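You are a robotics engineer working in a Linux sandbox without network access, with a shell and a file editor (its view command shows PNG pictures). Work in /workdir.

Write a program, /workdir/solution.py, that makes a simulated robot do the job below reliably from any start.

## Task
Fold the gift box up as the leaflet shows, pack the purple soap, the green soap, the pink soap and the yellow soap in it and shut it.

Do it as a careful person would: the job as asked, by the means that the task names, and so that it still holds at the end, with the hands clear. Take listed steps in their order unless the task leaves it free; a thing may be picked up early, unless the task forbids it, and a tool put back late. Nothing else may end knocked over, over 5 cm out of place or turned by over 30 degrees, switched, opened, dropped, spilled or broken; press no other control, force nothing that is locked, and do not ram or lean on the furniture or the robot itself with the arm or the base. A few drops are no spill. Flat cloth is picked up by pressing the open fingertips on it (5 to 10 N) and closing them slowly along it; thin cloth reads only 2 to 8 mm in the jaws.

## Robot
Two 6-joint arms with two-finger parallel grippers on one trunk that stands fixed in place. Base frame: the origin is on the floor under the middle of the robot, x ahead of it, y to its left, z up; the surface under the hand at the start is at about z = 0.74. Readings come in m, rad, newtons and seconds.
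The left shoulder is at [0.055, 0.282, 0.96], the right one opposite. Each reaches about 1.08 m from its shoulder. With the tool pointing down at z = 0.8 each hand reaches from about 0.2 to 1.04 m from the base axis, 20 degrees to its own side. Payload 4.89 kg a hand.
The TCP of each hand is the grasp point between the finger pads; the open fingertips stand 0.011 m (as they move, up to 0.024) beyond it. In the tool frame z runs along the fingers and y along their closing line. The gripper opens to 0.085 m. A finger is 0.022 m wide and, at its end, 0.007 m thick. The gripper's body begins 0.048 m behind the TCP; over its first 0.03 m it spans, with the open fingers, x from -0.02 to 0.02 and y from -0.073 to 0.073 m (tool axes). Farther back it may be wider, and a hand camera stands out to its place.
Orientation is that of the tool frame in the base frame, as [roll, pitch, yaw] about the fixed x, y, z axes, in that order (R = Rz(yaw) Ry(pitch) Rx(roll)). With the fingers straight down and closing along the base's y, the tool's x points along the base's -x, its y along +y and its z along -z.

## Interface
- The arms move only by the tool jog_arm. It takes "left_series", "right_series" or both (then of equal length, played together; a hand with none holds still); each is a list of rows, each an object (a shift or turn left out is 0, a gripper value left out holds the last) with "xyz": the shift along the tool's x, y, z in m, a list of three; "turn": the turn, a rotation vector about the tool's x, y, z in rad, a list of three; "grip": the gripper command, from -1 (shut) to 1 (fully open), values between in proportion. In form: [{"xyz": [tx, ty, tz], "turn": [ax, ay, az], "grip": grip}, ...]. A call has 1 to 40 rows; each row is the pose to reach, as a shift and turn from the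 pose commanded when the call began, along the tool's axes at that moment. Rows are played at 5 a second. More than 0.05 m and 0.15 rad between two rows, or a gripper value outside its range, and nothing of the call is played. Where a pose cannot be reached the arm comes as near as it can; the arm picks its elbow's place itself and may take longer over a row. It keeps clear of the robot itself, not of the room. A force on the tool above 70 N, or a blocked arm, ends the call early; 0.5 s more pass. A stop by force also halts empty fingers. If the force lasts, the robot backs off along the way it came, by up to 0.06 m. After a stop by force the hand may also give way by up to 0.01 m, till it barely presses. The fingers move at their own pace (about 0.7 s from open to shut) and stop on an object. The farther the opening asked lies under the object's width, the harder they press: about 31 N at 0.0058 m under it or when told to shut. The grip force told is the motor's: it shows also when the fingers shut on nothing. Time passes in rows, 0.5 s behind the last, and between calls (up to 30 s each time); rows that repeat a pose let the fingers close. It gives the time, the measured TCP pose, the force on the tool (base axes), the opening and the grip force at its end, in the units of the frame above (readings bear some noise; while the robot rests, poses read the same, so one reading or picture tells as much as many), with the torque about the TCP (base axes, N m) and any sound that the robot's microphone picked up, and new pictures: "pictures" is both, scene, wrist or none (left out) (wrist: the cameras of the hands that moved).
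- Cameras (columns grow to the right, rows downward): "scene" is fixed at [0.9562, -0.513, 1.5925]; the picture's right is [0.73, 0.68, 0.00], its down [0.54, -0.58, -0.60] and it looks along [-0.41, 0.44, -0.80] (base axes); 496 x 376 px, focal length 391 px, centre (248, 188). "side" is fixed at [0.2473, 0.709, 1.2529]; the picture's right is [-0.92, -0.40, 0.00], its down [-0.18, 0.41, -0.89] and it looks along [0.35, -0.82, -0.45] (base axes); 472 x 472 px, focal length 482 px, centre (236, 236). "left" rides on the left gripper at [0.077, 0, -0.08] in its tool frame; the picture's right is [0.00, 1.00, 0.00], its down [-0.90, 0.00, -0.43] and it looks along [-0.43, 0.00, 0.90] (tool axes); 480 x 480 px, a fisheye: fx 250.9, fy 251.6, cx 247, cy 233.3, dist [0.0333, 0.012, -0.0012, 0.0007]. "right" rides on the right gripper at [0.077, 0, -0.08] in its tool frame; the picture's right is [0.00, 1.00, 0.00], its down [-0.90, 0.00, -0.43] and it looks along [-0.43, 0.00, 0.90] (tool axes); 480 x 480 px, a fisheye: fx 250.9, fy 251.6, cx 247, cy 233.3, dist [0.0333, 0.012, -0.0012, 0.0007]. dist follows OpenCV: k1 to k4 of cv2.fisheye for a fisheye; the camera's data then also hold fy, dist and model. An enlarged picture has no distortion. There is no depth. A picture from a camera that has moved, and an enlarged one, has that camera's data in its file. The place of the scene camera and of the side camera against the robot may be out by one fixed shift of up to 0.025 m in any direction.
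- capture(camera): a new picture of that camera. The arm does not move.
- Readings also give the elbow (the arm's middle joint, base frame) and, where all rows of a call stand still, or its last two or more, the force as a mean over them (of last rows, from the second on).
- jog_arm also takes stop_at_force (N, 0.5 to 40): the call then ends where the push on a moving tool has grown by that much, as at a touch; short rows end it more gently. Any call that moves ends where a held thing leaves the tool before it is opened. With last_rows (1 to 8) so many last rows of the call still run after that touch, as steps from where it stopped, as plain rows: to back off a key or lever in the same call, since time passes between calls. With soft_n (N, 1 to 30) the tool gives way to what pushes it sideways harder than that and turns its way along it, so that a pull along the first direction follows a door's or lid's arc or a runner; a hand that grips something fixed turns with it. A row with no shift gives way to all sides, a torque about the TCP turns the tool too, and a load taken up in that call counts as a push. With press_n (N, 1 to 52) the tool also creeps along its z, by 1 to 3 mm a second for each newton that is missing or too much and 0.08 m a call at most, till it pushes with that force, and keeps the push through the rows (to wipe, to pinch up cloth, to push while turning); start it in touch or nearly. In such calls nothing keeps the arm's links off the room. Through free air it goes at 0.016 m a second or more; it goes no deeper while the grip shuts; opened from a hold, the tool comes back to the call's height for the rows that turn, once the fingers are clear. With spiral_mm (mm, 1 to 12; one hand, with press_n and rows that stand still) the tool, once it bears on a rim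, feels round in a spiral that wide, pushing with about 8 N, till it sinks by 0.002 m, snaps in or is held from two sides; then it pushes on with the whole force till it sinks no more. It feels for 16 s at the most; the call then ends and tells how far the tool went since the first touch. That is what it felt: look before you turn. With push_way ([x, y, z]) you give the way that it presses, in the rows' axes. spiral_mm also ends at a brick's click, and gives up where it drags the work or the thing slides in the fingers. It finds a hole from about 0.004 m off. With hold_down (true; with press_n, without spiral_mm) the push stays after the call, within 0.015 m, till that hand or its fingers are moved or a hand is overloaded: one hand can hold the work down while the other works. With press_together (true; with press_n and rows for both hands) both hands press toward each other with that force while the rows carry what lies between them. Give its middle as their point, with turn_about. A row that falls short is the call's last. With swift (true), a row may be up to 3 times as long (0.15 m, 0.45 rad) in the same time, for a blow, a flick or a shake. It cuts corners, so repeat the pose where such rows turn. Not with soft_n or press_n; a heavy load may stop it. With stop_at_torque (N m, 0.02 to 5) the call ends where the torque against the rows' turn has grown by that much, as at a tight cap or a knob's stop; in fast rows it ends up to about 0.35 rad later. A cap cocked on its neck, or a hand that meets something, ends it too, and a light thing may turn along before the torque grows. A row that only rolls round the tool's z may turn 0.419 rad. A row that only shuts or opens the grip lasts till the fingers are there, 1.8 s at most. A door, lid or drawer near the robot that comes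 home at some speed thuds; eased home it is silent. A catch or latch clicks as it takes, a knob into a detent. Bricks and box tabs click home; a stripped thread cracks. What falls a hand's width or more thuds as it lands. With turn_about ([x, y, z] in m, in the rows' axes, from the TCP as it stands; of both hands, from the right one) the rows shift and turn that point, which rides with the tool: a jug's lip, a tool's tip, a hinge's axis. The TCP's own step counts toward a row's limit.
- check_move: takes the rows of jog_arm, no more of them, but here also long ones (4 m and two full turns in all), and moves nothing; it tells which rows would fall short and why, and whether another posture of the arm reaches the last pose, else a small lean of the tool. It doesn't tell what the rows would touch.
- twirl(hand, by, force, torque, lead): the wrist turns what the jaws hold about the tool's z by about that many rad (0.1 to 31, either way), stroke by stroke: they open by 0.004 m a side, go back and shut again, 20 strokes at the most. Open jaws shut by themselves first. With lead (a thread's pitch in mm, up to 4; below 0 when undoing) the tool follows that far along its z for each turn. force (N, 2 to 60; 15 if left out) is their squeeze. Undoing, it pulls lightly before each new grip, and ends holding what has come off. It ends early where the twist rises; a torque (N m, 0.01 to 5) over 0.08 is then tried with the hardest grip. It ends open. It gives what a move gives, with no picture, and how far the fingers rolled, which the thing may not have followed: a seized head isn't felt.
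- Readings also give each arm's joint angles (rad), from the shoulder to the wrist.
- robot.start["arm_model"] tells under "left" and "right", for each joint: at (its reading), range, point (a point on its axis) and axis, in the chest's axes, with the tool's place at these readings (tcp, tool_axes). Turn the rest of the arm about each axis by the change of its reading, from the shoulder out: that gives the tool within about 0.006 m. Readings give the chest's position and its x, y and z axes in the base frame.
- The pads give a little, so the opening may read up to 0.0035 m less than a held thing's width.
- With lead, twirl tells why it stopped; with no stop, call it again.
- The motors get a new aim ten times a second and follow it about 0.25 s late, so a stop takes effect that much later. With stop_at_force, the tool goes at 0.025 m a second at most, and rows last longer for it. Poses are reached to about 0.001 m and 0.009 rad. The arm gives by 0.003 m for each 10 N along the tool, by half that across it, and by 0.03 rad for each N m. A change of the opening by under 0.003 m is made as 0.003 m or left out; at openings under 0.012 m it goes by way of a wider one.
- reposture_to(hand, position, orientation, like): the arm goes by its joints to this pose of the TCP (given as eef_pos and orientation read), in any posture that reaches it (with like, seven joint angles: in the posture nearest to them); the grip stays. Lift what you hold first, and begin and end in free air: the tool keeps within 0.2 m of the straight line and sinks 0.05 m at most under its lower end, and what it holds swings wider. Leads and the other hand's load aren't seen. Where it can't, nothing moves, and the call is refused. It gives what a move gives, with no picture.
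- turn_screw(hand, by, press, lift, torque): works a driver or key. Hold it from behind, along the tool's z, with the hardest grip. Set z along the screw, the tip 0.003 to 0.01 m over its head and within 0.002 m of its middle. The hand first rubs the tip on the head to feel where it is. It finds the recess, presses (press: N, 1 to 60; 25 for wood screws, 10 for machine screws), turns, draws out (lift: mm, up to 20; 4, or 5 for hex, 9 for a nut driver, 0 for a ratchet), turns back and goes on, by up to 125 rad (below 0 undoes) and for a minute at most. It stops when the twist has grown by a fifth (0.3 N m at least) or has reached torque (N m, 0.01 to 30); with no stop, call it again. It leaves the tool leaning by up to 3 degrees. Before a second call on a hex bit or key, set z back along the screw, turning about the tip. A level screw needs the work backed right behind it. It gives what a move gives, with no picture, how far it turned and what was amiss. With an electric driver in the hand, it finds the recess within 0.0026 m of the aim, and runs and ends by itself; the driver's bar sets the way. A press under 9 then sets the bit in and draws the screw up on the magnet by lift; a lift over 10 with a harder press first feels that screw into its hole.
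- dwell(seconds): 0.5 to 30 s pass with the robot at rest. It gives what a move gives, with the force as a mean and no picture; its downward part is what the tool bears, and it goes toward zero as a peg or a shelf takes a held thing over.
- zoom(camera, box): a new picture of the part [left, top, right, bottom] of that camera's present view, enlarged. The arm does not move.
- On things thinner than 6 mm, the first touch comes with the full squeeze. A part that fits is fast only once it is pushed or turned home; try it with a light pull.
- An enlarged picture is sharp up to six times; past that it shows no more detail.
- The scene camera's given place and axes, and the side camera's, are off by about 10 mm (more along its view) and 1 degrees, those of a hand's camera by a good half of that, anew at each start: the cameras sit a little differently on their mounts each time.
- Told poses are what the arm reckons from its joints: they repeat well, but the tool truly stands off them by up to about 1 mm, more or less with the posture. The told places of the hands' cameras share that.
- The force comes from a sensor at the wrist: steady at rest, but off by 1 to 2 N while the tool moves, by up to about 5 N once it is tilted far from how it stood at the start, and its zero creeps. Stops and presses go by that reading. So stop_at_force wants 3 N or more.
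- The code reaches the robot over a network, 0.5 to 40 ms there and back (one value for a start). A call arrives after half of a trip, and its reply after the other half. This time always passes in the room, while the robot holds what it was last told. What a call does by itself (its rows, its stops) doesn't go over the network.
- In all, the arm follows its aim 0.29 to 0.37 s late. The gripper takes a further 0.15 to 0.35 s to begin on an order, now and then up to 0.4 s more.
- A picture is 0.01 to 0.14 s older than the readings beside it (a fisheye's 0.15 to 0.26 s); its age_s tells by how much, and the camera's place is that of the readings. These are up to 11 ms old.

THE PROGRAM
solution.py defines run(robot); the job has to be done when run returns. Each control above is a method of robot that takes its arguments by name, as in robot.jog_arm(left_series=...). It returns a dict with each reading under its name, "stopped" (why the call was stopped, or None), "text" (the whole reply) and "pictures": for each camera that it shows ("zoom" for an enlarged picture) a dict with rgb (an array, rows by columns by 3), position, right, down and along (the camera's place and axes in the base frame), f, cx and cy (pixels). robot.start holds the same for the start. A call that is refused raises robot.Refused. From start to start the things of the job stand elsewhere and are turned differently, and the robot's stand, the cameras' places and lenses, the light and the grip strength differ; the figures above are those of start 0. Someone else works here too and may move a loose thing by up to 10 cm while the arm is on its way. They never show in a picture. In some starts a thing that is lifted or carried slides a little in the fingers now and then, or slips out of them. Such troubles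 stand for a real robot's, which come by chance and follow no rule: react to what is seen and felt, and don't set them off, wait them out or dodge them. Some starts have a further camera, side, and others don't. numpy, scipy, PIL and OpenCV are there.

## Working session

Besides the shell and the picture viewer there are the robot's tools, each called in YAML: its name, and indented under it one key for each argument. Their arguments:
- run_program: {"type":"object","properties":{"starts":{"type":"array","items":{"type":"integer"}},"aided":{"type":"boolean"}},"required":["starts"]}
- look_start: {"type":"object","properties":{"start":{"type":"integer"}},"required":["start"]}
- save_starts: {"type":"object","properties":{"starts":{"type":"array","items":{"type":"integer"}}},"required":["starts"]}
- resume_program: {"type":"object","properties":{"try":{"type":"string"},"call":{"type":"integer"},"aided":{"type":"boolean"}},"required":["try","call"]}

Start 0 reads:
t: 0.0
left_eef_pos: [0.5559, 0.267, 1.0791]
left_orientation: [-3.142, 0.0, -3.142]
left_contact_force: [0.0, 0.0, 0.0]
left_wrist_torque: [0.0, 0.0, 0.0]
left_finger_gap: 0.0851
left_grasp_force: 0.0
left_joint angles: [0.037, 0.033, 0.0, 1.7, 1.735, 1.571, 0.037]
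left_elbow: [0.0739, 0.412, 1.3851]
right_eef_pos: [0.594, -0.3291, 1.0178]
right_orientation: [-3.141, 0.0, 3.14]
right_contact_force: [0.0, 0.0, 0.0]
right_wrist_torque: [0.0, 0.0, 0.0]
right_finger_gap: 0.0851
right_grasp_force: 0.0
right_joint angles: [-0.08, 0.124, 0.0, 1.763, 1.888, 1.571, -0.08]
right_elbow: [0.1131, -0.4169, 1.3821]
chest position: [0.0, -0.0002, 0.96]
chest axes: [[1.0, -0.0004, 0.0], [0.0004, 1.0, 0.0], [0.0, 0.0, 1.0]]
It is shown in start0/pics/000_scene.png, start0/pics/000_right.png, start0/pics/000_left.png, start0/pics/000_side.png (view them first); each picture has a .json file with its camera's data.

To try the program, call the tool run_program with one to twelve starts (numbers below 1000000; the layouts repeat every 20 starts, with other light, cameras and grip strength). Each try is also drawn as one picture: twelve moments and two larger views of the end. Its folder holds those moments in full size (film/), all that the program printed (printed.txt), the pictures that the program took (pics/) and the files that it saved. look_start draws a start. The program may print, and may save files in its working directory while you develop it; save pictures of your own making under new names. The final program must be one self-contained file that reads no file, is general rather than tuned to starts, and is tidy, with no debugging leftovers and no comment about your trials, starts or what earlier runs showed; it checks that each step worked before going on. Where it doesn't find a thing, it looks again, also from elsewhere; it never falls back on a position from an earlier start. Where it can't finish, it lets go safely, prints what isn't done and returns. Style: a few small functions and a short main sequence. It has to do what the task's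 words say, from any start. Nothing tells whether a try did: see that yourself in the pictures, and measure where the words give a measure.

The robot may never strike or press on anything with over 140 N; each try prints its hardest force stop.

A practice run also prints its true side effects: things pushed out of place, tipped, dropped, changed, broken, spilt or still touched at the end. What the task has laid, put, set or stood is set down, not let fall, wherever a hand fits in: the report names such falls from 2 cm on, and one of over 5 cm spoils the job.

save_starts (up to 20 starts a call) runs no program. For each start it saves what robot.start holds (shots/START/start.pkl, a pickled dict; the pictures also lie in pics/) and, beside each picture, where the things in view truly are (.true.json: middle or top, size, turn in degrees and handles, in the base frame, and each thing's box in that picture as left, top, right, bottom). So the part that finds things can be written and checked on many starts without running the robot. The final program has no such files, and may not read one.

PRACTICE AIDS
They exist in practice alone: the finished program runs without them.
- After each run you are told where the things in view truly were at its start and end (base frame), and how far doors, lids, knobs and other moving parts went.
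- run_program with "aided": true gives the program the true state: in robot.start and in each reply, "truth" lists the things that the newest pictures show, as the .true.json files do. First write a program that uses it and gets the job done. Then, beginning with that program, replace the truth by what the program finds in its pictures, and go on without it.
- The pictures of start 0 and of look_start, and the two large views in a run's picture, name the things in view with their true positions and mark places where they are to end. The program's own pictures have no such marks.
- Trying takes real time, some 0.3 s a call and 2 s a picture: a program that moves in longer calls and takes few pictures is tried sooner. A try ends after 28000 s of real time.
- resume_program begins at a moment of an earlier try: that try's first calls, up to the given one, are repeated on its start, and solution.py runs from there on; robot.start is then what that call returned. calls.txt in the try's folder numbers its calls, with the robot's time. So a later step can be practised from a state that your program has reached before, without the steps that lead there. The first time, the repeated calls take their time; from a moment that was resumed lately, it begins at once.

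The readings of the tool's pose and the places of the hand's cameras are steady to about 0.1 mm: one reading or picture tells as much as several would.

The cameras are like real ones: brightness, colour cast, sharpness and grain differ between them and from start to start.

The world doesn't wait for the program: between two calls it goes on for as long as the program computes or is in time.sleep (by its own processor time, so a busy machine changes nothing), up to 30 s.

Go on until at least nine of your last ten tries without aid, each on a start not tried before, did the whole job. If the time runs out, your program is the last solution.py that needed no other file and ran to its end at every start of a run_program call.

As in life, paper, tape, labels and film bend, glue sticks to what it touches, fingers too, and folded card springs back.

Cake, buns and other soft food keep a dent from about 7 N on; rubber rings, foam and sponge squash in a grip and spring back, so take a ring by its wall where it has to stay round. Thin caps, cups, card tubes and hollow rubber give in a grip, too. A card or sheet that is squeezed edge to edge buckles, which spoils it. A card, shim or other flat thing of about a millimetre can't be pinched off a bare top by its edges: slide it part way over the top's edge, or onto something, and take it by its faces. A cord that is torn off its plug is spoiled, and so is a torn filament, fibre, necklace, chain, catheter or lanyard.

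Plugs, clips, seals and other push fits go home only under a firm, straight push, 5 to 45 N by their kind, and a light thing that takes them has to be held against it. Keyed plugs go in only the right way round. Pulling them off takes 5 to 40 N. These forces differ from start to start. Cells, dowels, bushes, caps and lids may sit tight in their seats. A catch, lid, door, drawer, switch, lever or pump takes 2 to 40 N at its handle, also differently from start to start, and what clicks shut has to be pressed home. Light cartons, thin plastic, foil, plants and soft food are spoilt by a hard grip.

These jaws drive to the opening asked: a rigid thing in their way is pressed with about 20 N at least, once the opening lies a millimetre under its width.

```bash
cd /workdir && ls -laR . | head -60 && cat start0/pics/*.json
```

```text
.:
total 16
drwxr-xr-x  4 agent agent 4096 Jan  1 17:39 .
drwxr-xr-x 22 root  root  4096 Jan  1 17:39 ..
drwxr-xr-x  2 agent agent 4096 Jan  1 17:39 pics
drwxr-xr-x  3 agent agent 4096 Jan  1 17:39 start0

./pics:
total 8
drwxr-xr-x 2 agent agent 4096 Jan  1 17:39 .
drwxr-xr-x 4 agent agent 4096 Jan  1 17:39 ..

./start0:
total 12
drwxr-xr-x 3 agent agent 4096 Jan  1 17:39 .
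drwxr-xr-x 4 agent agent 4096 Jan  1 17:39 ..
drwxr-xr-x 2 agent agent 4096 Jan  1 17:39 pics

./start0/pics:
total 1272
drwxr-xr-x 2 agent agent   4096 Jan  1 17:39 .
drwxr-xr-x 3 agent agent   4096 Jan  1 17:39 ..
-rw-r--r-- 1 agent agent    272 Jan  1  1970 000_left.json
-rw-r--r-- 1 agent agent 307653 Jan  1  1970 000_left.png
-rw-r--r-- 1 agent agent    273 Jan  1  1970 000_right.json
-rw-r--r-- 1 agent agent 300657 Jan  1  1970 000_right.png
-rw-r--r-- 1 agent agent    197 Jan  1  1970 000_scene.json
-rw-r--r-- 1 agent agent 343336 Jan  1  1970 000_scene.png
-rw-r--r-- 1 agent agent    196 Jan  1  1970 000_side.json
-rw-r--r-- 1 agent agent 317016 Jan  1  1970 000_side.png
{"position": [0.4793, 0.2685, 1.1584], "right": [0.0011, 1.0, -0.0009], "down": [0.9029, -0.0006, 0.4298], "along": [0.4298, -0.0013, -0.9029], "f": 250.9, "cx": 247.0, "cy": 233.3, "fy": 251.6, "dist": [0.0333, 0.012, -0.0012, 0.0007], "model": "fisheye", "age_s": 0.179}{"position": [0.5172, -0.3287, 1.0979], "right": [0.0016, 1.0, -0.0007], "down": [0.9028, -0.0012, 0.4301], "along": [0.4301, -0.0013, -0.9028], "f": 250.9, "cx": 247.0, "cy": 233.3, "fy": 251.6, "dist": [0.0333, 0.012, -0.0012, 0.0007], "model": "fisheye", "age_s": 0.232}{"position": [0.9562, -0.513, 1.5925], "right": [0.7312, 0.6821, 0.0], "down": [0.5435, -0.5826, -0.6043], "along": [-0.4122, 0.4419, -0.7968], "f": 390.8, "cx": 248.0, "cy": 188.0, "age_s": 0.137}{"position": [0.2473, 0.709, 1.2529], "right": [-0.9178, -0.397, 0.0], "down": [-0.1792, 0.4143, -0.8923], "along": [0.3542, -0.819, -0.4514], "f": 482.4, "cx": 236.0, "cy": 236.0, "age_s": 0.122}
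```

View /workdir/start0/pics/000_scene.png

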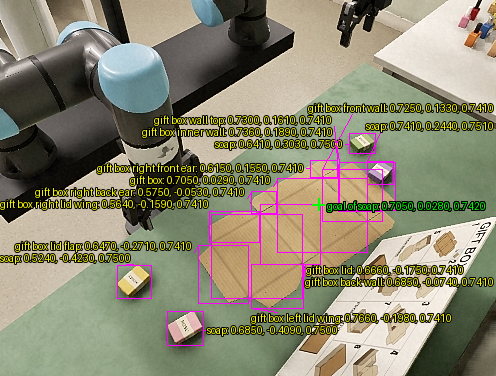

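View /workdir/start0/pics/000_side.png

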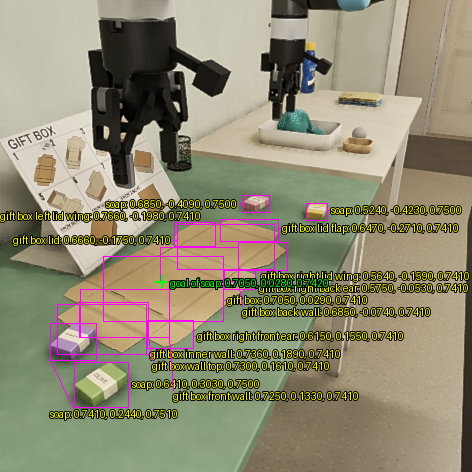

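View /workdir/start0/pics/000_left.png

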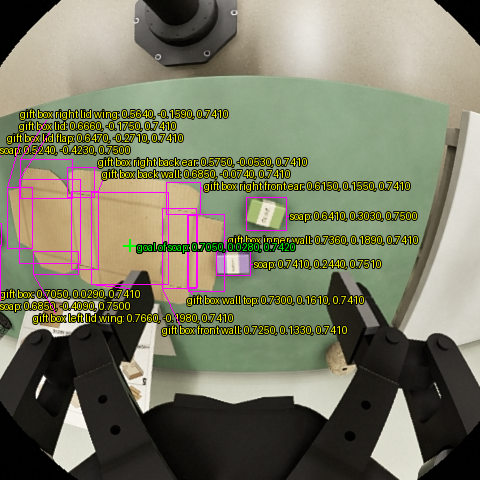

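View /workdir/start0/pics/000_right.png

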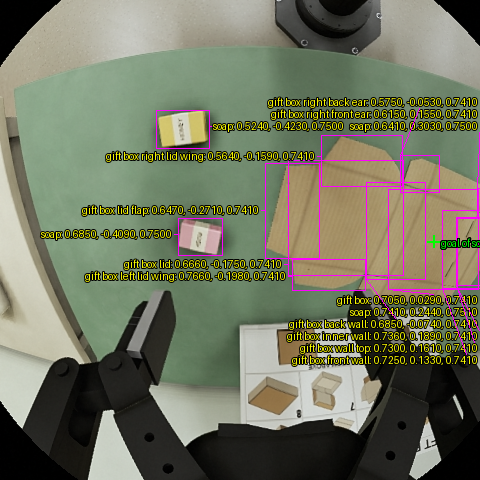

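save_starts:
  starts: [0,1,2,3,4,5,6,7,8,9,10,11,12,13,14,15,16,17,18,19]

```text
shots/0: start.pkl, pics/000_scene.true.json, pics/000_right.true.json, pics/000_left.true.json, pics/000_side.true.json
shots/1: start.pkl, pics/000_scene.true.json, pics/000_right.true.json, pics/000_left.true.json, pics/000_side.true.json
shots/2: start.pkl, pics/000_scene.true.json, pics/000_right.true.json, pics/000_left.true.json, pics/000_side.true.json
shots/3: start.pkl, pics/000_scene.true.json, pics/000_right.true.json, pics/000_left.true.json, pics/000_side.true.json
shots/4: start.pkl, pics/000_scene.true.json, pics/000_right.true.json, pics/000_left.true.json, pics/000_side.true.json
shots/5: start.pkl, pics/000_scene.true.json, pics/000_right.true.json, pics/000_left.true.json, pics/000_side.true.json
shots/6: start.pkl, pics/000_scene.true.json, pics/000_right.true.json, pics/000_left.true.json, pics/000_side.true.json
shots/7: start.pkl, pics/000_scene.true.json, pics/000_right.true.json, pics/000_left.true.json, pics/000_side.true.json
shots/8: start.pkl, pics/000_scene.true.json, pics/000_right.true.json, pics/000_left.true.json, pics/000_side.true.json
shots/9: start.pkl, pics/000_scene.true.json, pics/000_right.true.json, pics/000_left.true.json, pics/000_side.true.json
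shots/10: start.pkl, pics/000_scene.true.json, pics/000_right.true.json, pics/000_left.true.json, pics/000_side.true.json
shots/11: start.pkl, pics/000_scene.true.json, pics/000_right.true.json, pics/000_left.true.json, pics/000_side.true.json
shots/12: start.pkl, pics/000_scene.true.json, pics/000_right.true.json, pics/000_left.true.json, pics/000_side.true.json
shots/13: start.pkl, pics/000_scene.true.json, pics/000_right.true.json, pics/000_left.true.json, pics/000_side.true.json
shots/14: start.pkl, pics/000_scene.true.json, pics/000_right.true.json, pics/000_left.true.json, pics/000_side.true.json
shots/15: start.pkl, pics/000_scene.true.json, pics/000_right.true.json, pics/000_left.true.json, pics/000_side.true.json
shots/16: start.pkl, pics/000_scene.true.json, pics/000_right.true.json, pics/000_left.true.json, pics/000_side.true.json
shots/17: start.pkl, pics/000_scene.true.json, pics/000_right.true.json, pics/000_left.true.json, pics/000_side.true.json
shots/18: start.pkl, pics/000_scene.true.json, pics/000_right.true.json, pics/000_left.true.json, pics/000_side.true.json
shots/19: start.pkl, pics/000_scene.true.json, pics/000_right.true.json, pics/000_left.true.json, pics/000_side.true.json
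```

```bash
cd /workdir && nproc && free -g && python3 -V && python3 -c "import numpy, scipy, cv2, PIL; print(numpy.__version__, scipy.__version__, cv2.__version__, PIL.__version__)"; pip list 2>/dev/null | head -50
```

```text
2
               total        used        free      shared  buff/cache   available
Mem:               3           0           3           0           0           3
Swap:              0           0           0
Python 3.13.15
2.3.5 1.16.1 4.12.0 12.3.0
```

```bash
cd /workdir && ls shots/0 shots/0/pics && python3 -c "
import json
for c in ['scene','left','right','side']:
    d=json.load(open(f'shots/0/pics/000_{c}.true.json'))
    print(c, json.dumps(d)[:6000]); print()
    break
import pickle
s=pickle.load(open('shots/0/start.pkl','rb'))
for k,v in s.items():
    if k=='pictures':
        for c,p in v.items(): print(c,{a:(b.shape if hasattr(b,'shape') and a=='rgb' else b) for a,b in p.items()})
    else: print(k,':',v)
"
```

```text
shots/0:
pics
start.pkl

shots/0/pics:
000_left.json
000_left.png
000_left.true.json
000_right.json
000_right.png
000_right.true.json
000_scene.json
000_scene.png
000_scene.true.json
000_side.json
000_side.png
000_side.true.json
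scene {"time_s": 0.0, "things": [{"name": "gift box", "centre": [0.705, 0.029, 0.741], "size": [0.172, 0.159, 0.002], "yaw": 169.0, "tilt": 0, "foot_top_z": [0.74, 0.742], "box": [277, 178, 367, 252]}, {"name": "soap", "centre": [0.741, 0.244, 0.751], "size": [0.062, 0.042, 0.02], "yaw": -89.0, "tilt": 2, "foot_top_z": [0.74, 0.762], "box": [367, 161, 393, 184]}, {"name": "gift box inside", "top": [0.705, 0.028, 0.742], "size": [0.146, 0.126], "yaw": 169.0}, {"name": "soap", "centre": [0.641, 0.303, 0.75], "size": [0.062, 0.042, 0.02], "yaw": 74.0, "tilt": 0, "foot_top_z": [0.74, 0.76], "box": [349, 133, 375, 153]}, {"name": "soap", "centre": [0.685, -0.409, 0.75], "size": [0.062, 0.042, 0.02], "yaw": -104.0, "tilt": 0, "foot_top_z": [0.74, 0.76], "box": [167, 311, 203, 345]}, {"name": "soap", "centre": [0.524, -0.423, 0.75], "size": [0.062, 0.042, 0.02], "yaw": 95.0, "tilt": 0, "foot_top_z": [0.74, 0.76], "box": [117, 265, 151, 298]}, {"name": "gift box lid flap", "centre": [0.647, -0.271, 0.741], "handles": [[0.644, -0.285, 0.741]], "moves": "turns", "axis": [-0.98, 0.19, 0.0], "pivot": [0.651, -0.249, 0.741], "now": 0.0, "shut_open": [90.0, 0.0], "box": [198, 245, 248, 303]}, {"name": "gift box lid", "centre": [0.666, -0.175, 0.741], "moves": "turns", "axis": [-0.98, 0.19, 0.0], "pivot": [0.68, -0.1, 0.741], "now": 0.0, "shut_open": [90.0, 0.0], "box": [211, 214, 302, 298]}, {"name": "gift box right lid wing", "centre": [0.564, -0.159, 0.741], "handles": [[0.545, -0.168, 0.741]], "moves": "turns", "axis": [0.19, 0.98, 0.0], "pivot": [0.585, -0.159, 0.741], "now": 0.0, "shut_open": [90.0, 0.0], "box": [209, 211, 259, 242]}, {"name": "gift box left lid wing", "centre": [0.766, -0.198, 0.741], "handles": [[0.78, -0.213, 0.741]], "moves": "turns", "axis": [-0.19, -0.98, 0.0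], "pivot": [0.747, -0.191, 0.741], "now": 0.0, "shut_open": [90.0, 0.0], "box": [251, 264, 303, 308]}, {"name": "gift box right front ear", "centre": [0.615, 0.155, 0.741], "handles": [[0.624, 0.177, 0.741]], "moves": "turns", "axis": [0.98, -0.19, 0.0], "pivot": [0.609, 0.126, 0.741], "now": -0.0, "shut_open": [90.0, 0.0], "box": [310, 160, 337, 177]}, {"name": "gift box back wall", "centre": [0.685, -0.074, 0.741], "moves": "turns", "axis": [-0.98, 0.19, 0.0], "pivot": [0.69, -0.049, 0.741], "now": 0.0, "shut_open": [90.0, 0.0], "box": [260, 204, 320, 264]}, {"name": "gift box inner wall", "centre": [0.736, 0.189, 0.741], "handles": [[0.739, 0.206, 0.741]], "moves": "turns", "axis": [0.98, -0.19, 0.0], "pivot": [0.731, 0.163, 0.741], "now": -0.0, "shut_open": [90.0, 0.0], "box": [339, 162, 395, 210]}, {"name": "gift box right back ear", "centre": [0.575, -0.053, 0.741], "handles": [[0.576, -0.074, 0.741]], "moves": "turns", "axis": [-0.98, 0.19, 0.0], "pivot": [0.58, -0.025, 0.741], "now": 0.0, "shut_open": [90.0, 0.0], "box": [251, 191, 276, 213]}, {"name": "gift box wall top", "centre": [0.73, 0.161, 0.741], "moves": "turns", "axis": [0.98, -0.19, 0.0], "pivot": [0.73, 0.159, 0.741], "now": -0.0, "shut_open": [90.0, 0.0], "box": [338, 169, 382, 211]}, {"name": "gift box front wall", "centre": [0.725, 0.133, 0.741], "moves": "turns", "axis": [0.98, -0.19, 0.0], "pivot": [0.72, 0.108, 0.741], "now": -0.0, "shut_open": [90.0, 0.0], "box": [322, 169, 382, 221]}]}

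stopped : None
text : t: 0.0
left_eef_pos: [0.5559, 0.267, 1.0791]
left_orientation: [-3.142, 0.0, -3.142]
left_contact_force: [0.0, 0.0, 0.0]
left_wrist_torque: [0.0, 0.0, 0.0]
left_finger_gap: 0.0851
left_grasp_force: 0.0
left_joint angles: [0.037, 0.033, 0.0, 1.7, 1.735, 1.571, 0.037]
left_elbow: [0.0739, 0.412, 1.3851]
right_eef_pos: [0.594, -0.3291, 1.0178]
right_orientation: [-3.141, 0.0, 3.14]
right_contact_force: [0.0, 0.0, 0.0]
right_wrist_torque: [0.0, 0.0, 0.0]
right_finger_gap: 0.0851
right_grasp_force: 0.0
right_joint angles: [-0.08, 0.124, 0.0, 1.763, 1.888, 1.571, -0.08]
right_elbow: [0.1131, -0.4169, 1.3821]
chest position: [0.0, -0.0002, 0.96]
chest axes: [[1.0, -0.0004, 0.0], [0.0004, 1.0, 0.0], [0.0, 0.0, 1.0]]
t : 0.0
left_eef_pos : [0.5559, 0.267, 1.0791]
left_orientation : [-3.142, 0.0, -3.142]
left_contact_force : [0.0, 0.0, 0.0]
left_wrist_torque : [0.0, 0.0, 0.0]
left_finger_gap : 0.0851
left_grasp_force : 0.0
left_joint angles : [0.037, 0.033, 0.0, 1.7, 1.735, 1.571, 0.037]
left_elbow : [0.0739, 0.412, 1.3851]
right_eef_pos : [0.594, -0.3291, 1.0178]
right_orientation : [-3.141, 0.0, 3.14]
right_contact_force : [0.0, 0.0, 0.0]
right_wrist_torque : [0.0, 0.0, 0.0]
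right_finger_gap : 0.0851
right_grasp_force : 0.0
right_joint angles : [-0.08, 0.124, 0.0, 1.763, 1.888, 1.571, -0.08]
right_elbow : [0.1131, -0.4169, 1.3821]
chest position : [0.0, -0.0002, 0.96]
chest axes : [[1.0, -0.0004, 0.0], [0.0004, 1.0, 0.0], [0.0, 0.0, 1.0]]
scene {'position': array([ 0.9562, -0.513 ,  1.5925]), 'right': array([0.7312, 0.6821, 0.    ]), 'down': array([ 0.5435, -0.5826, -0.6043]), 'along': array([-0.4122,  0.4419, -0.7968]), 'f': 390.8, 'cx': 248.0, 'cy': 188.0, 'age_s': 0.137, 'rgb': (376, 496, 3)}
right {'position': array([ 0.5172, -0.3287,  1.0979]), 'right': array([ 1.6e-03,  1.0e+00, -7.0e-04]), 'down': array([ 0.9028, -0.0012,  0.4301]), 'along': array([ 0.4301, -0.0013, -0.9028]), 'f': 250.9, 'cx': 247.0, 'cy': 233.3, 'fy': 251.6, 'dist': array([ 0.0333,  0.012 , -0.0012,  0.0007]), 'model': 'fisheye', 'age_s': 0.232, 'rgb': (480, 480, 3)}
left {'position': array([0.4793, 0.2685, 1.1584]), 'right': array([ 1.1e-03,  1.0e+00, -9.0e-04]), 'down': array([ 9.029e-01, -6.000e-04,  4.298e-01]), 'along': array([ 0.4298, -0.0013, -0.9029]), 'f': 250.9, 'cx': 247.0, 'cy': 233.3, 'fy': 251.6, 'dist': array([ 0.0333,  0.012 , -0.0012,  0.0007]), 'model': 'fisheye', 'age_s': 0.179, 'rgb': (480, 480, 3)}
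side {'position': array([0.2473, 0.709 , 1.2529]), 'right': array([-0.9178, -0.397 ,  0.    ]), 'down': array([-0.1792,  0.4143, -0.8923]), 'along': array([ 0.3542, -0.819 , -0.4514]), 'f': 482.4, 'cx': 236.0, 'cy': 236.0, 'age_s': 0.122, 'rgb': (472, 472, 3)}
arm_model : {'left': {'at': [0.03735, 0.03368, 0.0, 1.7003, 1.73416, 1.57045, 0.03735], 'range': [[-2.96706, 2.96706], [-1.65806, 1.95477], [0.0, 0.0], [0.03491, 2.86234], [-1.15192, 4.76475], [-2.96706, 2.96706], [-3.05433, 3.05433]], 'point': [[0.06, 0.42, 0.0], [0.0548, 0.2821, 0.0], [0.0548, 0.2821, 0.0], [0.074, 0.4125, 0.4248], [0.4606, 0.398, 0.361], [0.4558, 0.2711, 0.361], [0.5558, 0.2673, 0.2611]], 'axis': [[0.0, 0.0, -1.0], [0.0374, 0.9993, 0.0], [0.0, 0.0, 0.0], [0.0374, 0.9993, 0.0], [-0.0374, -0.9993, 0.0], [0.9993, -0.0374, 0.0002], [-0.0002, 0.0003, 1.0]], 'slides': [False, False, False, False, False, False, False], 'tcp': [0.5558, 0.2673, 0.119], 'tool_axes': [[-1.0, 0.0001, -0.0002], [0.0001, 1.0, -0.0003], [0.0002, -0.0003, -1.0]]}, 'right': {'at': [-0.08063, 0.12392, 0.0, 1.76331, 1.88775, 1.5708, -0.08011], 'range': [[-2.96706, 2.96706], [-1.65806, 1.95477], [0.0, 0.0], [0.03491, 2.86234], [-1.15192, 4.76475], [-2.96706, 2.96706], [-3.05433, 3.05433]], 'point': [[0.06, -0.42, 0.0], [0.0711, -0.2825, 0.0], [0.0711, -0.2825, 0.0], [0.1129, -0.4173, 0.4217], [0.4842, -0.4473, 0.2998], [0.4945, -0.3207, 0.2998], [0.5942, -0.3288, 0.1998]], 'axis': [[0.0, 0.0, 1.0], [0.0806, 0.9967, 0.0], [0.0, 0.0, 0.0], [0.0806, 0.9967, 0.0], [-0.0806, -0.9967, 0.0], [-0.9967, 0.0806, -0.0005], [0.0005, -0.0001, -1.0]], 'slides': [False, False, False, False, False, False, False], 'tcp': [0.5942, -0.3288, 0.0578], 'tool_axes': [[-1.0, 0.0006, -0.0005], [0.0006, 1.0, -0.0001], [0.0005, -0.0001, -1.0]]}}
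```

```bash
cd /workdir && mkdir -p dev && cat > dev/truth.py <<'E'
import json,glob
def things(s):
    out={}
    for c in ['scene','left','right','side']:
        try: d=json.load(open(f'/workdir/shots/{s}/pics/000_{c}.true.json'))
        except: continue
        for t in d['things']:
            k=t['name']
            if k=='soap': k='soap%s'%t['centre']
            out.setdefault(k,t)
    return out
if __name__=='__main__':
    for s in range(20):
        T=things(s)
        print(s, 'box',T['gift box']['centre'],T['gift box']['size'],T['gift box']['yaw'],'inside',T['gift box inside']['size'])
        for k,t in T.items():
            if k.startswith('soap'): print('    ',t['centre'],t['size'],t['yaw'],t['tilt'])
        print('    ',[k for k in T if not k.startswith('soap') and not k.startswith('gift box')], len([k for k in T if k.startswith('gift')]))
E
python3 dev/truth.py
python3 -c "
import pickle, numpy as np, cv2
ims=[]
for s in range(20):
    p=pickle.load(open(f'shots/{s}/start.pkl','rb'))
    im=p['pictures']['scene']['rgb']
    print(s, list(p['pictures']), im.shape, p['left_eef_pos'], p['right_eef_pos'], p['chest position'], p['pictures']['scene']['position'])
    ims.append(cv2.resize(im,(496,376)))
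for k in range(2):
    rows=[np.hstack(ims[k*10+i:k*10+i+3]+([np.zeros_like(ims[0])]*0)) if i+3<=10 else np.hstack([ims[k*10+9]]+[np.zeros_like(ims[0])]*2) for i in (0,3,6,9)]
    cv2.imwrite(f'dev/all{k}.png',np.vstack(rows)[...,::-1])
"
```

```text
0 box [0.705, 0.029, 0.741] [0.172, 0.159, 0.002] 169.0 inside [0.146, 0.126]
     [0.741, 0.244, 0.751] [0.062, 0.042, 0.02] -89.0 2
     [0.641, 0.303, 0.75] [0.062, 0.042, 0.02] 74.0 0
     [0.685, -0.409, 0.75] [0.062, 0.042, 0.02] -104.0 0
     [0.524, -0.423, 0.75] [0.062, 0.042, 0.02] 95.0 0
     [] 12
1 box [0.516, 0.111, 0.741] [0.172, 0.159, 0.002] 150.0 inside [0.146, 0.126]
     [0.635, 0.443, 0.75] [0.062, 0.042, 0.02] -146.0 0
     [0.54, 0.403, 0.75] [0.062, 0.042, 0.02] 40.0 0
     [0.457, -0.368, 0.75] [0.062, 0.042, 0.02] 91.0 0
     [0.696, -0.231, 0.75] [0.062, 0.042, 0.02] -153.0 0
     [] 12
2 box [0.687, 0.162, 0.741] [0.172, 0.159, 0.002] -166.0 inside [0.146, 0.126]
     [0.845, 0.423, 0.75] [0.062, 0.042, 0.02] 66.0 0
     [0.913, 0.336, 0.75] [0.062, 0.042, 0.02] 170.0 0
     [0.797, -0.396, 0.75] [0.062, 0.042, 0.02] -19.0 0
     [0.747, -0.23, 0.75] [0.062, 0.042, 0.02] -63.0 0
     [] 12
3 box [0.588, 0.044, 0.741] [0.172, 0.159, 0.002] 147.0 inside [0.146, 0.126]
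     [0.5, 0.293, 0.75] [0.062, 0.042, 0.02] 121.0 0
     [0.624, 0.39, 0.75] [0.062, 0.042, 0.02] 126.0 0
     [0.608, -0.473, 0.75] [0.062, 0.042, 0.02] 128.0 0
     [0.678, -0.387, 0.75] [0.062, 0.042, 0.02] 98.0 0
     [] 12
4 box [0.643, -0.042, 0.741] [0.172, 0.159, 0.002] -142.0 inside [0.146, 0.126]
     [0.857, 0.291, 0.75] [0.062, 0.042, 0.02] -169.0 0
     [0.728, 0.287, 0.75] [0.062, 0.042, 0.02] -118.0 0
     [0.779, -0.384, 0.75] [0.062, 0.042, 0.02] 108.0 0
     [0.885, -0.234, 0.752] [0.062, 0.042, 0.02] -137.0 0
     [] 12
5 box [0.601, 0.114, 0.741] [0.172, 0.159, 0.002] -173.0 inside [0.146, 0.126]
     [0.574, 0.324, 0.751] [0.062, 0.042, 0.02] -156.0 2
     [0.626, 0.455, 0.75] [0.062, 0.042, 0.02] -124.0 0
     [0.616, -0.363, 0.75] [0.062, 0.042, 0.02] -60.0 0
     [0.727, -0.472, 0.75] [0.062, 0.042, 0.02] -10.0 0
     [] 12
6 box [0.525, -0.095, 0.741] [0.172, 0.159, 0.002] -146.0 inside [0.146, 0.126]
     [0.632, 0.165, 0.75] [0.062, 0.042, 0.02] 39.0 0
     [0.438, 0.219, 0.75] [0.062, 0.042, 0.02] -90.0 0
     [0.583, -0.522, 0.75] [0.062, 0.042, 0.02] -119.0 0
     [0.401, -0.365, 0.75] [0.062, 0.042, 0.02] -26.0 0
     [] 12
7 box [0.776, 0.008, 0.741] [0.172, 0.159, 0.002] 155.0 inside [0.146, 0.126]
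     [0.853, 0.262, 0.75] [0.062, 0.042, 0.02] -139.0 0
     [0.703, 0.307, 0.75] [0.062, 0.042, 0.02] 33.0 0
     [0.923, -0.217, 0.75] [0.062, 0.042, 0.02] 11.0 0
     [0.66, -0.393, 0.75] [0.062, 0.042, 0.02] -118.0 0
     [] 12
8 box [0.706, 0.11, 0.741] [0.172, 0.159, 0.002] 153.0 inside [0.146, 0.126]
     [0.798, 0.413, 0.75] [0.062, 0.042, 0.02] -76.0 0
     [0.613, 0.416, 0.75] [0.062, 0.042, 0.02] 33.0 0
     [0.735, -0.404, 0.75] [0.062, 0.042, 0.02] 74.0 0
     [0.673, -0.303, 0.75] [0.062, 0.042, 0.02] 163.0 0
     [] 12
9 box [0.747, 0.013, 0.741] [0.172, 0.159, 0.002] 153.0 inside [0.146, 0.126]
     [0.866, 0.205, 0.75] [0.062, 0.042, 0.02] -126.0 0
     [0.61, 0.43, 0.75] [0.062, 0.042, 0.02] -10.0 0
     [0.744, -0.386, 0.75] [0.062, 0.042, 0.02] -111.0 0
     [0.764, -0.494, 0.75] [0.062, 0.042, 0.02] -46.0 0
     [] 12
10 box [0.719, 0.068, 0.741] [0.172, 0.159, 0.002] -170.0 inside [0.146, 0.126]
     [0.915, 0.146, 0.75] [0.062, 0.042, 0.02] -158.0 0
     [0.824, 0.313, 0.75] [0.062, 0.042, 0.02] 131.0 0
     [0.792, -0.398, 0.75] [0.062, 0.042, 0.02] 108.0 0
     [0.623, -0.32, 0.75] [0.062, 0.042, 0.02] 107.0 0
     [] 12
11 box [0.714, 0.169, 0.741] [0.172, 0.159, 0.002] 142.0 inside [0.146, 0.126]
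     [0.549, 0.446, 0.75] [0.062, 0.042, 0.02] 140.0 0
     [0.81, 0.367, 0.75] [0.062, 0.042, 0.02] 143.0 0
     [0.62, -0.23, 0.75] [0.062, 0.042, 0.02] 6.0 0
     [0.788, -0.235, 0.75] [0.062, 0.042, 0.02] 13.0 0
     [] 12
12 box [0.615, 0.032, 0.741] [0.172, 0.159, 0.002] 166.0 inside [0.146, 0.126]
     [0.751, 0.37, 0.75] [0.062, 0.042, 0.02] -112.0 0
     [0.531, 0.218, 0.751] [0.062, 0.042, 0.02] 79.0 2
     [0.722, -0.523, 0.75] [0.062, 0.042, 0.02] -36.0 0
     [0.71, -0.399, 0.75] [0.062, 0.042, 0.02] -105.0 0
     [] 12
13 box [0.53, 0.02, 0.741] [0.172, 0.159, 0.002] 54.0 inside [0.146, 0.126]
     [0.52, 0.468, 0.75] [0.062, 0.042, 0.02] -168.0 0
     [0.717, 0.227, 0.75] [0.062, 0.042, 0.02] -18.0 0
     [0.469, -0.269, 0.75] [0.062, 0.042, 0.02] -96.0 0
     [0.691, -0.404, 0.75] [0.062, 0.042, 0.02] 127.0 0
     [] 12
14 box [0.63, -0.003, 0.741] [0.172, 0.159, 0.002] -175.0 inside [0.146, 0.126]
     [0.632, 0.318, 0.75] [0.062, 0.042, 0.02] -167.0 0
     [0.743, 0.394, 0.75] [0.062, 0.042, 0.02] -17.0 0
     [0.758, -0.332, 0.75] [0.062, 0.042, 0.02] 34.0 0
     [0.61, -0.435, 0.75] [0.062, 0.042, 0.02] -143.0 0
     [] 12
15 box [0.595, 0.001, 0.741] [0.172, 0.159, 0.002] -167.0 inside [0.146, 0.126]
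     [0.778, 0.054, 0.75] [0.062, 0.042, 0.02] 93.0 0
     [0.55, 0.369, 0.75] [0.062, 0.042, 0.02] 12.0 0
     [0.658, -0.311, 0.752] [0.062, 0.042, 0.02] -37.0 0
     [0.581, -0.393, 0.75] [0.062, 0.042, 0.02] -172.0 0
     [] 12
16 box [0.737, -0.055, 0.741] [0.172, 0.159, 0.002] 4.0 inside [0.146, 0.126]
     [0.558, 0.41, 0.75] [0.062, 0.042, 0.02] 168.0 0
     [0.758, 0.335, 0.75] [0.062, 0.042, 0.02] -174.0 0
     [0.869, -0.374, 0.75] [0.062, 0.042, 0.02] 76.0 0
     [0.718, -0.386, 0.75] [0.062, 0.042, 0.02] 155.0 0
     [] 12
17 box [0.682, 0.038, 0.741] [0.172, 0.159, 0.002] -176.0 inside [0.146, 0.126]
     [0.871, 0.331, 0.75] [0.062, 0.042, 0.02] 37.0 0
     [0.766, 0.335, 0.75] [0.062, 0.042, 0.02] 63.0 0
     [0.651, -0.331, 0.75] [0.062, 0.042, 0.02] -36.0 0
     [0.835, -0.405, 0.75] [0.062, 0.042, 0.02] 117.0 0
     [] 12
18 box [0.587, 0.145, 0.741] [0.172, 0.159, 0.002] -173.0 inside [0.146, 0.126]
     [0.678, 0.51, 0.75] [0.062, 0.042, 0.02] 18.0 0
     [0.743, 0.437, 0.75] [0.062, 0.042, 0.02] -8.0 0
     [0.568, -0.213, 0.751] [0.062, 0.042, 0.02] -34.0 3
     [0.662, -0.225, 0.75] [0.062, 0.042, 0.02] 87.0 0
     [] 12
19 box [0.615, 0.002, 0.741] [0.172, 0.159, 0.002] -150.0 inside [0.146, 0.126]
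     [0.709, 0.503, 0.75] [0.062, 0.042, 0.02] 69.0 0
     [0.607, 0.427, 0.75] [0.062, 0.042, 0.02] 17.0 0
     [0.598, -0.282, 0.751] [0.062, 0.042, 0.02] 38.0 2
     [0.703, -0.265, 0.752] [0.062, 0.042, 0.02] -70.0 0
     [] 12
0 ['scene', 'right', 'left', 'side'] (376, 496, 3) [0.5559, 0.267, 1.0791] [0.594, -0.3291, 1.0178] [0.0, -0.0002, 0.96] [ 0.9562 -0.513   1.5925]
1 ['scene', 'right', 'left', 'side'] (376, 496, 3) [0.5397, 0.3333, 1.02] [0.592, -0.1502, 1.0639] [-0.0, -0.0, 0.9599] [ 0.1155 -0.2777  1.6443]
2 ['scene', 'right', 'left', 'side'] (376, 496, 3) [0.5361, 0.2541, 1.08] [0.69, -0.2348, 0.9899] [-0.0002, 0.0, 0.96] [0.6251 0.7528 1.4327]
3 ['scene', 'right', 'left', 'side'] (376, 496, 3) [0.5638, 0.1911, 0.9965] [0.5646, -0.2646, 0.9901] [-0.0002, 0.0, 0.96] [-0.1392  1.1997  1.731 ]
4 ['scene', 'right', 'left', 'side'] (376, 496, 3) [0.645, 0.2552, 0.9804] [0.5286, -0.1865, 1.024] [0.0002, -0.0001, 0.9602] [ 0.4468 -0.7593  1.3703]
5 ['scene', 'right', 'left', 'side'] (376, 496, 3) [0.6138, 0.3614, 1.0314] [0.6045, -0.2339, 1.0543] [0.0001, -0.0002, 0.9601] [ 0.2083 -0.7338  1.3807]
6 ['scene', 'right', 'left', 'side'] (376, 496, 3) [0.5418, 0.1438, 1.0446] [0.664, -0.4006, 1.0474] [-0.0001, 0.0001, 0.96] [ 0.0476 -0.6865  1.4529]
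7 ['scene', 'right', 'left', 'side'] (376, 496, 3) [0.5719, 0.2588, 1.0012] [0.7061, -0.3226, 0.9966] [-0.0, 0.0, 0.9601] [0.8623 0.4987 1.6236]
8 ['scene', 'right', 'left', 'side'] (376, 496, 3) [0.6805, 0.3849, 1.0146] [0.598, -0.2207, 0.9951] [-0.0001, 0.0001, 0.96] [1.0993 0.6852 1.4937]
9 ['scene', 'right', 'left', 'side'] (376, 496, 3) [0.5729, 0.2053, 1.0749] [0.5488, -0.2589, 1.0185] [0.0001, -0.0001, 0.96] [1.0414 0.6311 1.9749]
10 ['scene', 'right', 'left', 'side'] (376, 496, 3) [0.6669, 0.2983, 1.0752] [0.5658, -0.2074, 1.0755] [0.0001, -0.0001, 0.96] [ 1.0327 -0.5669  1.4834]
11 ['scene', 'right', 'left', 'side'] (376, 496, 3) [0.6141, 0.3529, 1.0065] [0.5506, -0.1054, 1.0782] [-0.0001, -0.0001, 0.9598] [0.9832 0.6623 1.4506]
12 ['scene', 'right', 'left', 'side'] (376, 496, 3) [0.5249, 0.1968, 1.0361] [0.5653, -0.2576, 1.0398] [0.0001, -0.0001, 0.9602] [ 0.1472 -0.7538  1.4107]
13 ['scene', 'right', 'left', 'side'] (376, 496, 3) [0.5318, 0.1774, 1.0527] [0.6721, -0.3242, 1.0502] [0.0, -0.0, 0.9598] [0.1078 0.6649 1.4627]
14 ['scene', 'right', 'left', 'side'] (376, 496, 3) [0.5837, 0.2241, 0.9913] [0.6418, -0.3351, 1.0079] [-0.0001, -0.0001, 0.96] [0.8658 0.6436 1.4837]
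15 ['scene', 'right', 'left', 'side'] (376, 496, 3) [0.5455, 0.1302, 1.0447] [0.5936, -0.2443, 1.0459] [0.0, 0.0, 0.96] [0.2142 0.7009 1.3427]
16 ['scene', 'right', 'left', 'side'] (376, 496, 3) [0.5315, 0.1772, 1.0393] [0.6184, -0.2414, 0.9877] [-0.0002, -0.0001, 0.9598] [1.0199 0.3599 1.6328]
17 ['scene', 'right', 'left', 'side'] (376, 496, 3) [0.5615, 0.3105, 1.0733] [0.6777, -0.3073, 1.0603] [-0.0001, -0.0002, 0.9601] [0.5481 0.4984 1.6008]
18 ['scene', 'right', 'left', 'side'] (376, 496, 3) [0.6267, 0.4019, 0.9795] [0.6422, -0.0762, 0.9847] [-0.0001, 0.0001, 0.9599] [ 0.0592 -1.4558  2.1654]
19 ['scene', 'right', 'left', 'side'] (376, 496, 3) [0.6203, 0.3512, 1.0225] [0.5276, -0.1885, 0.9991] [-0.0, -0.0001, 0.96] [ 0.5649 -0.9564  1.5512]
```

View /workdir/dev/all0.png

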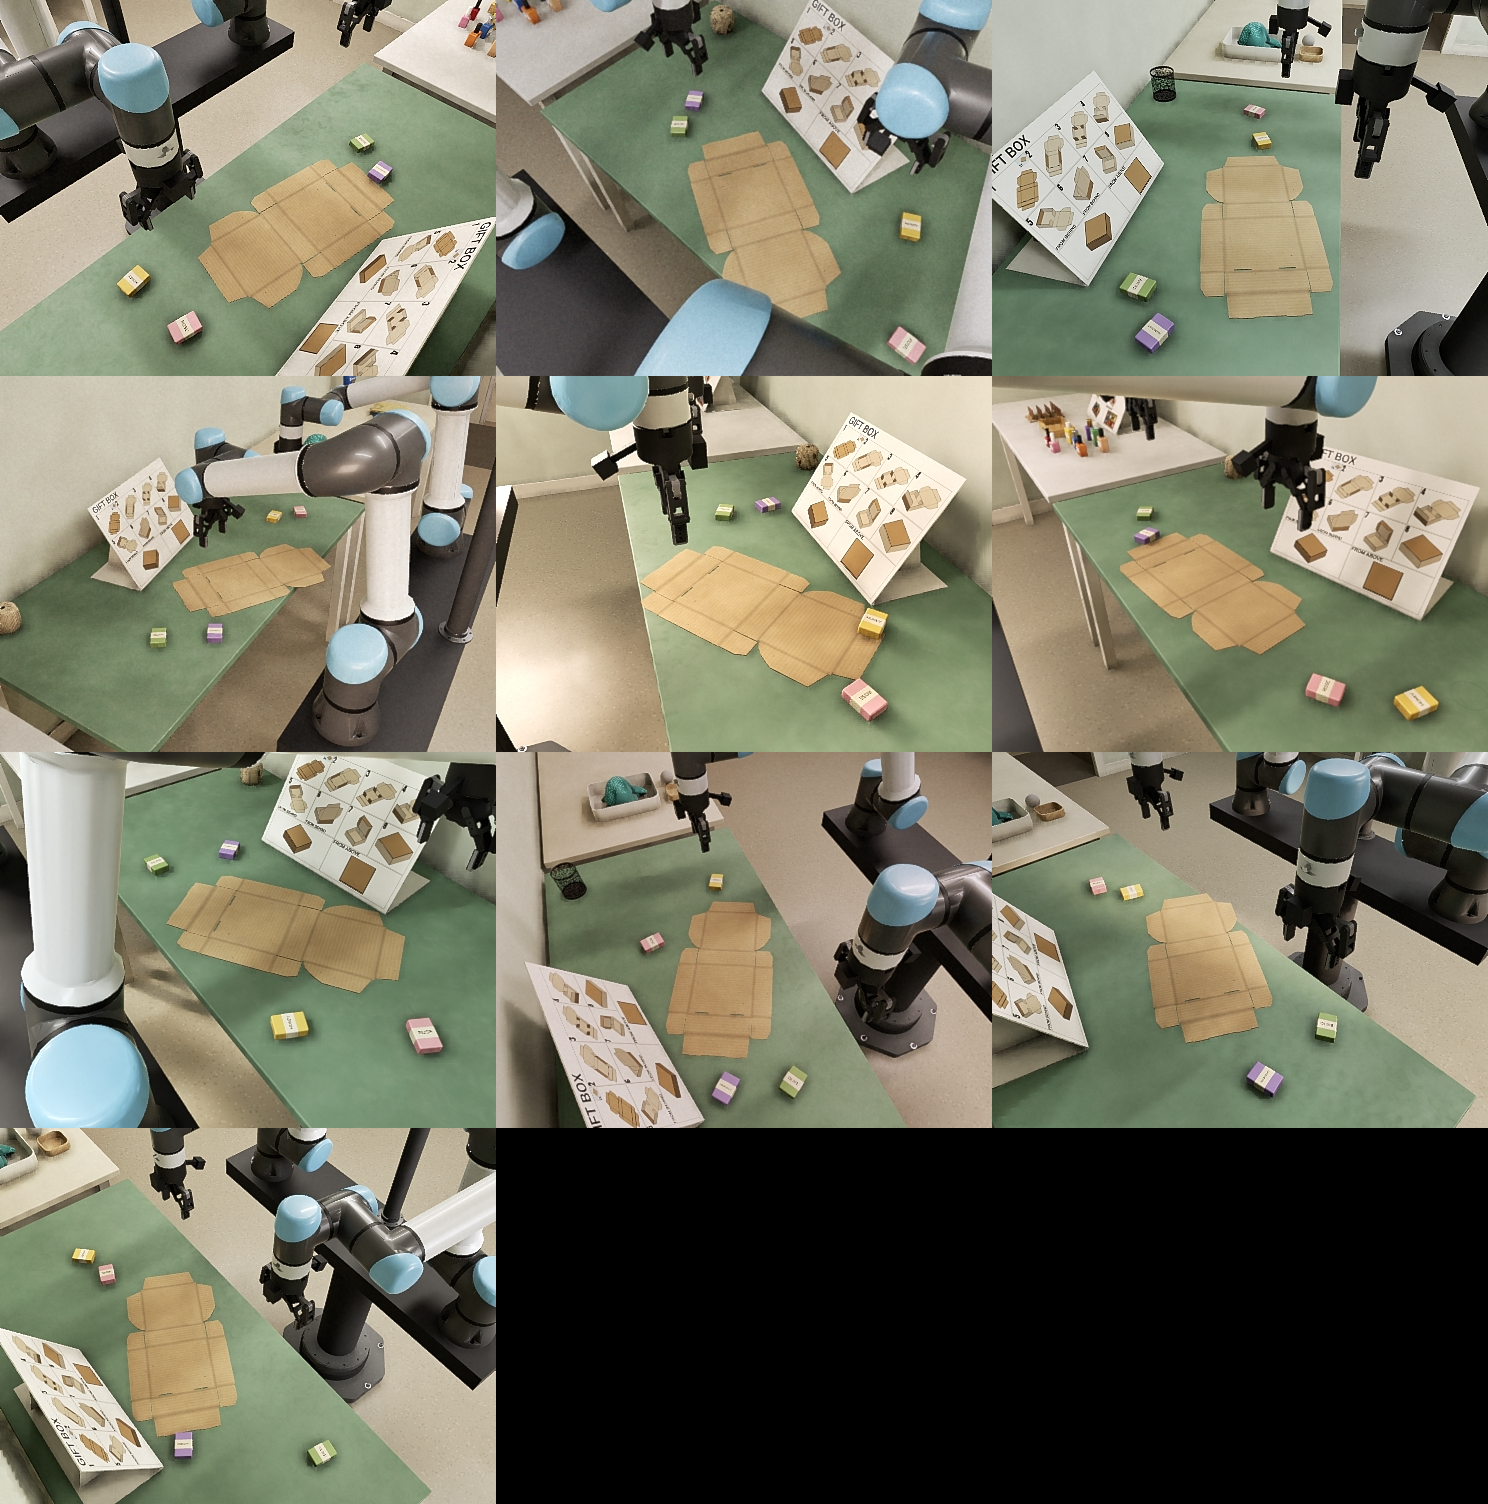

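View /workdir/dev/all1.png

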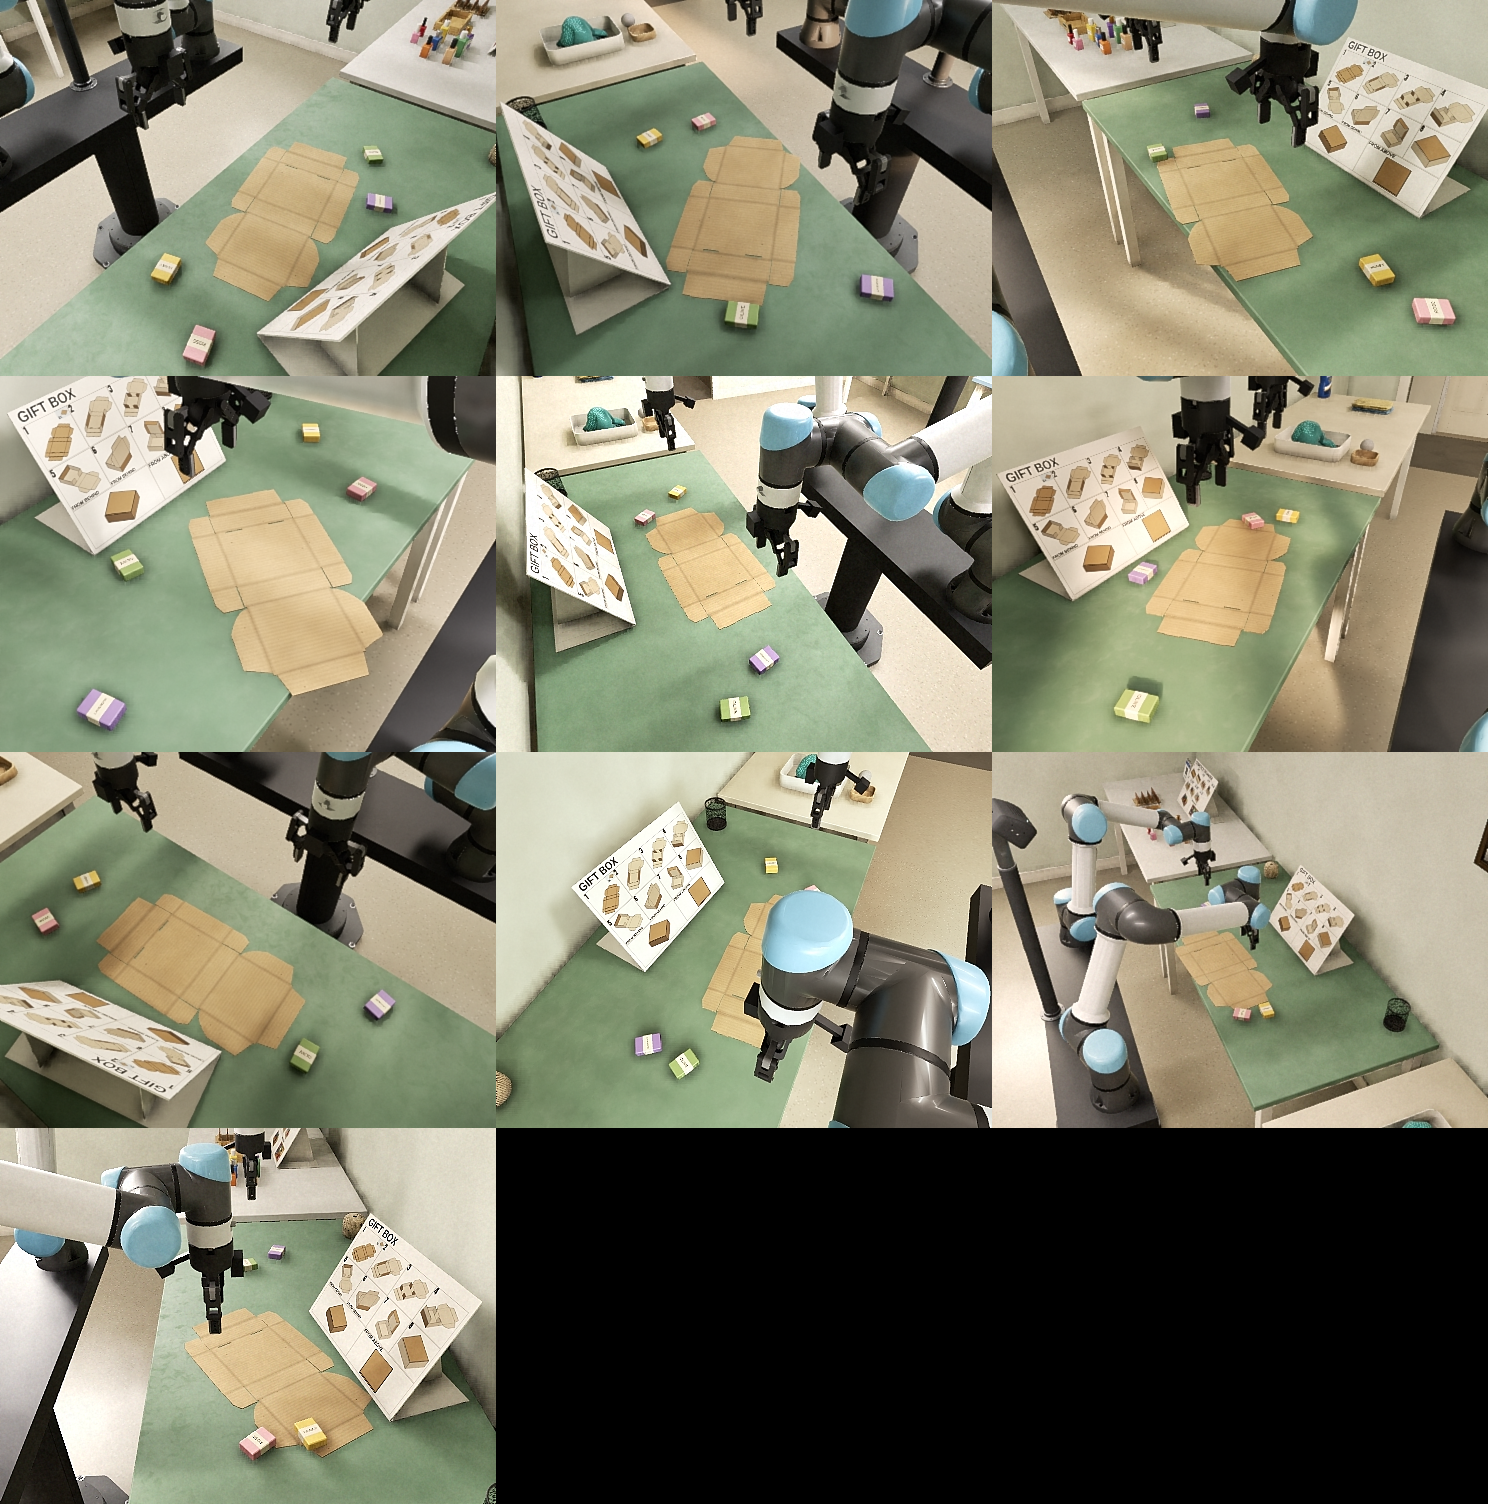

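```bash
cd /workdir && cat > dev/base.py <<'E'
import numpy as np, cv2
from scipy.spatial.transform import Rotation as Rot, Slerp

def save(name, pic):
    cv2.imwrite(name + '.png', pic['rgb'][..., ::-1])
    import json
    json.dump({k: (v.tolist() if hasattr(v, 'tolist') else v) for k, v in pic.items() if k != 'rgb'}, open(name + '.json', 'w'))

def pose(rd, h):
    return np.array(rd[h + '_eef_pos']), Rot.from_euler('xyz', rd[h + '_orientation'])

def goto(robot, rd, h, p, R, grip=None, **kw):
    p0, R0 = pose(rd, h)
    d = R0.inv().apply(np.array(p) - p0); w = (R0.inv() * R).as_rotvec()
    n = int(max(np.linalg.norm(d) / 0.045, np.linalg.norm(w) / 0.14)) + 1
    rows = [dict(xyz=list(d * (i + 1) / n), turn=list(w * (i + 1) / n)) for i in range(n)]
    if grip is not None:
        for r in rows: r['grip'] = grip
    return robot.jog_arm(**{h + '_series': rows}, **kw)
DOWN = Rot.from_euler('xyz', [np.pi, 0, np.pi])
E
cat dev/base.py > solution.py; cat >> solution.py <<'E'
def run(robot):
    rd = robot.start
    print(dir(robot))
    # left hand: look at leaflet
    rd = goto(robot, rd, 'right', [0.55, -0.45, 1.05], DOWN)
    R = Rot.from_euler('y', -20, degrees=True) * DOWN
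    rd = goto(robot, rd, 'left', [0.66, 0.0, 1.02], R, pictures='both')
    print(rd['text'])
    save('leaf', rd['pictures']['left'])
    for i, b in enumerate([[120, 120, 380, 380], [140,200,260,320],[240,200,360,320],[140,280,260,400],[240,280,360,400]]):
        z = robot.zoom(camera='left', box=b)
        save('z%d' % i, z['pictures']['zoom'])
        print(z['text'])
    for i, b in enumerate([[310, 80, 490, 290], [320,90,420,170],[400,120,490,220],[310,150,410,230],[340,190,460,290]]):
        z = robot.zoom(camera='scene', box=b)
        save('s%d' % i, z['pictures']['zoom'])
E
```

```text
(no output)
```

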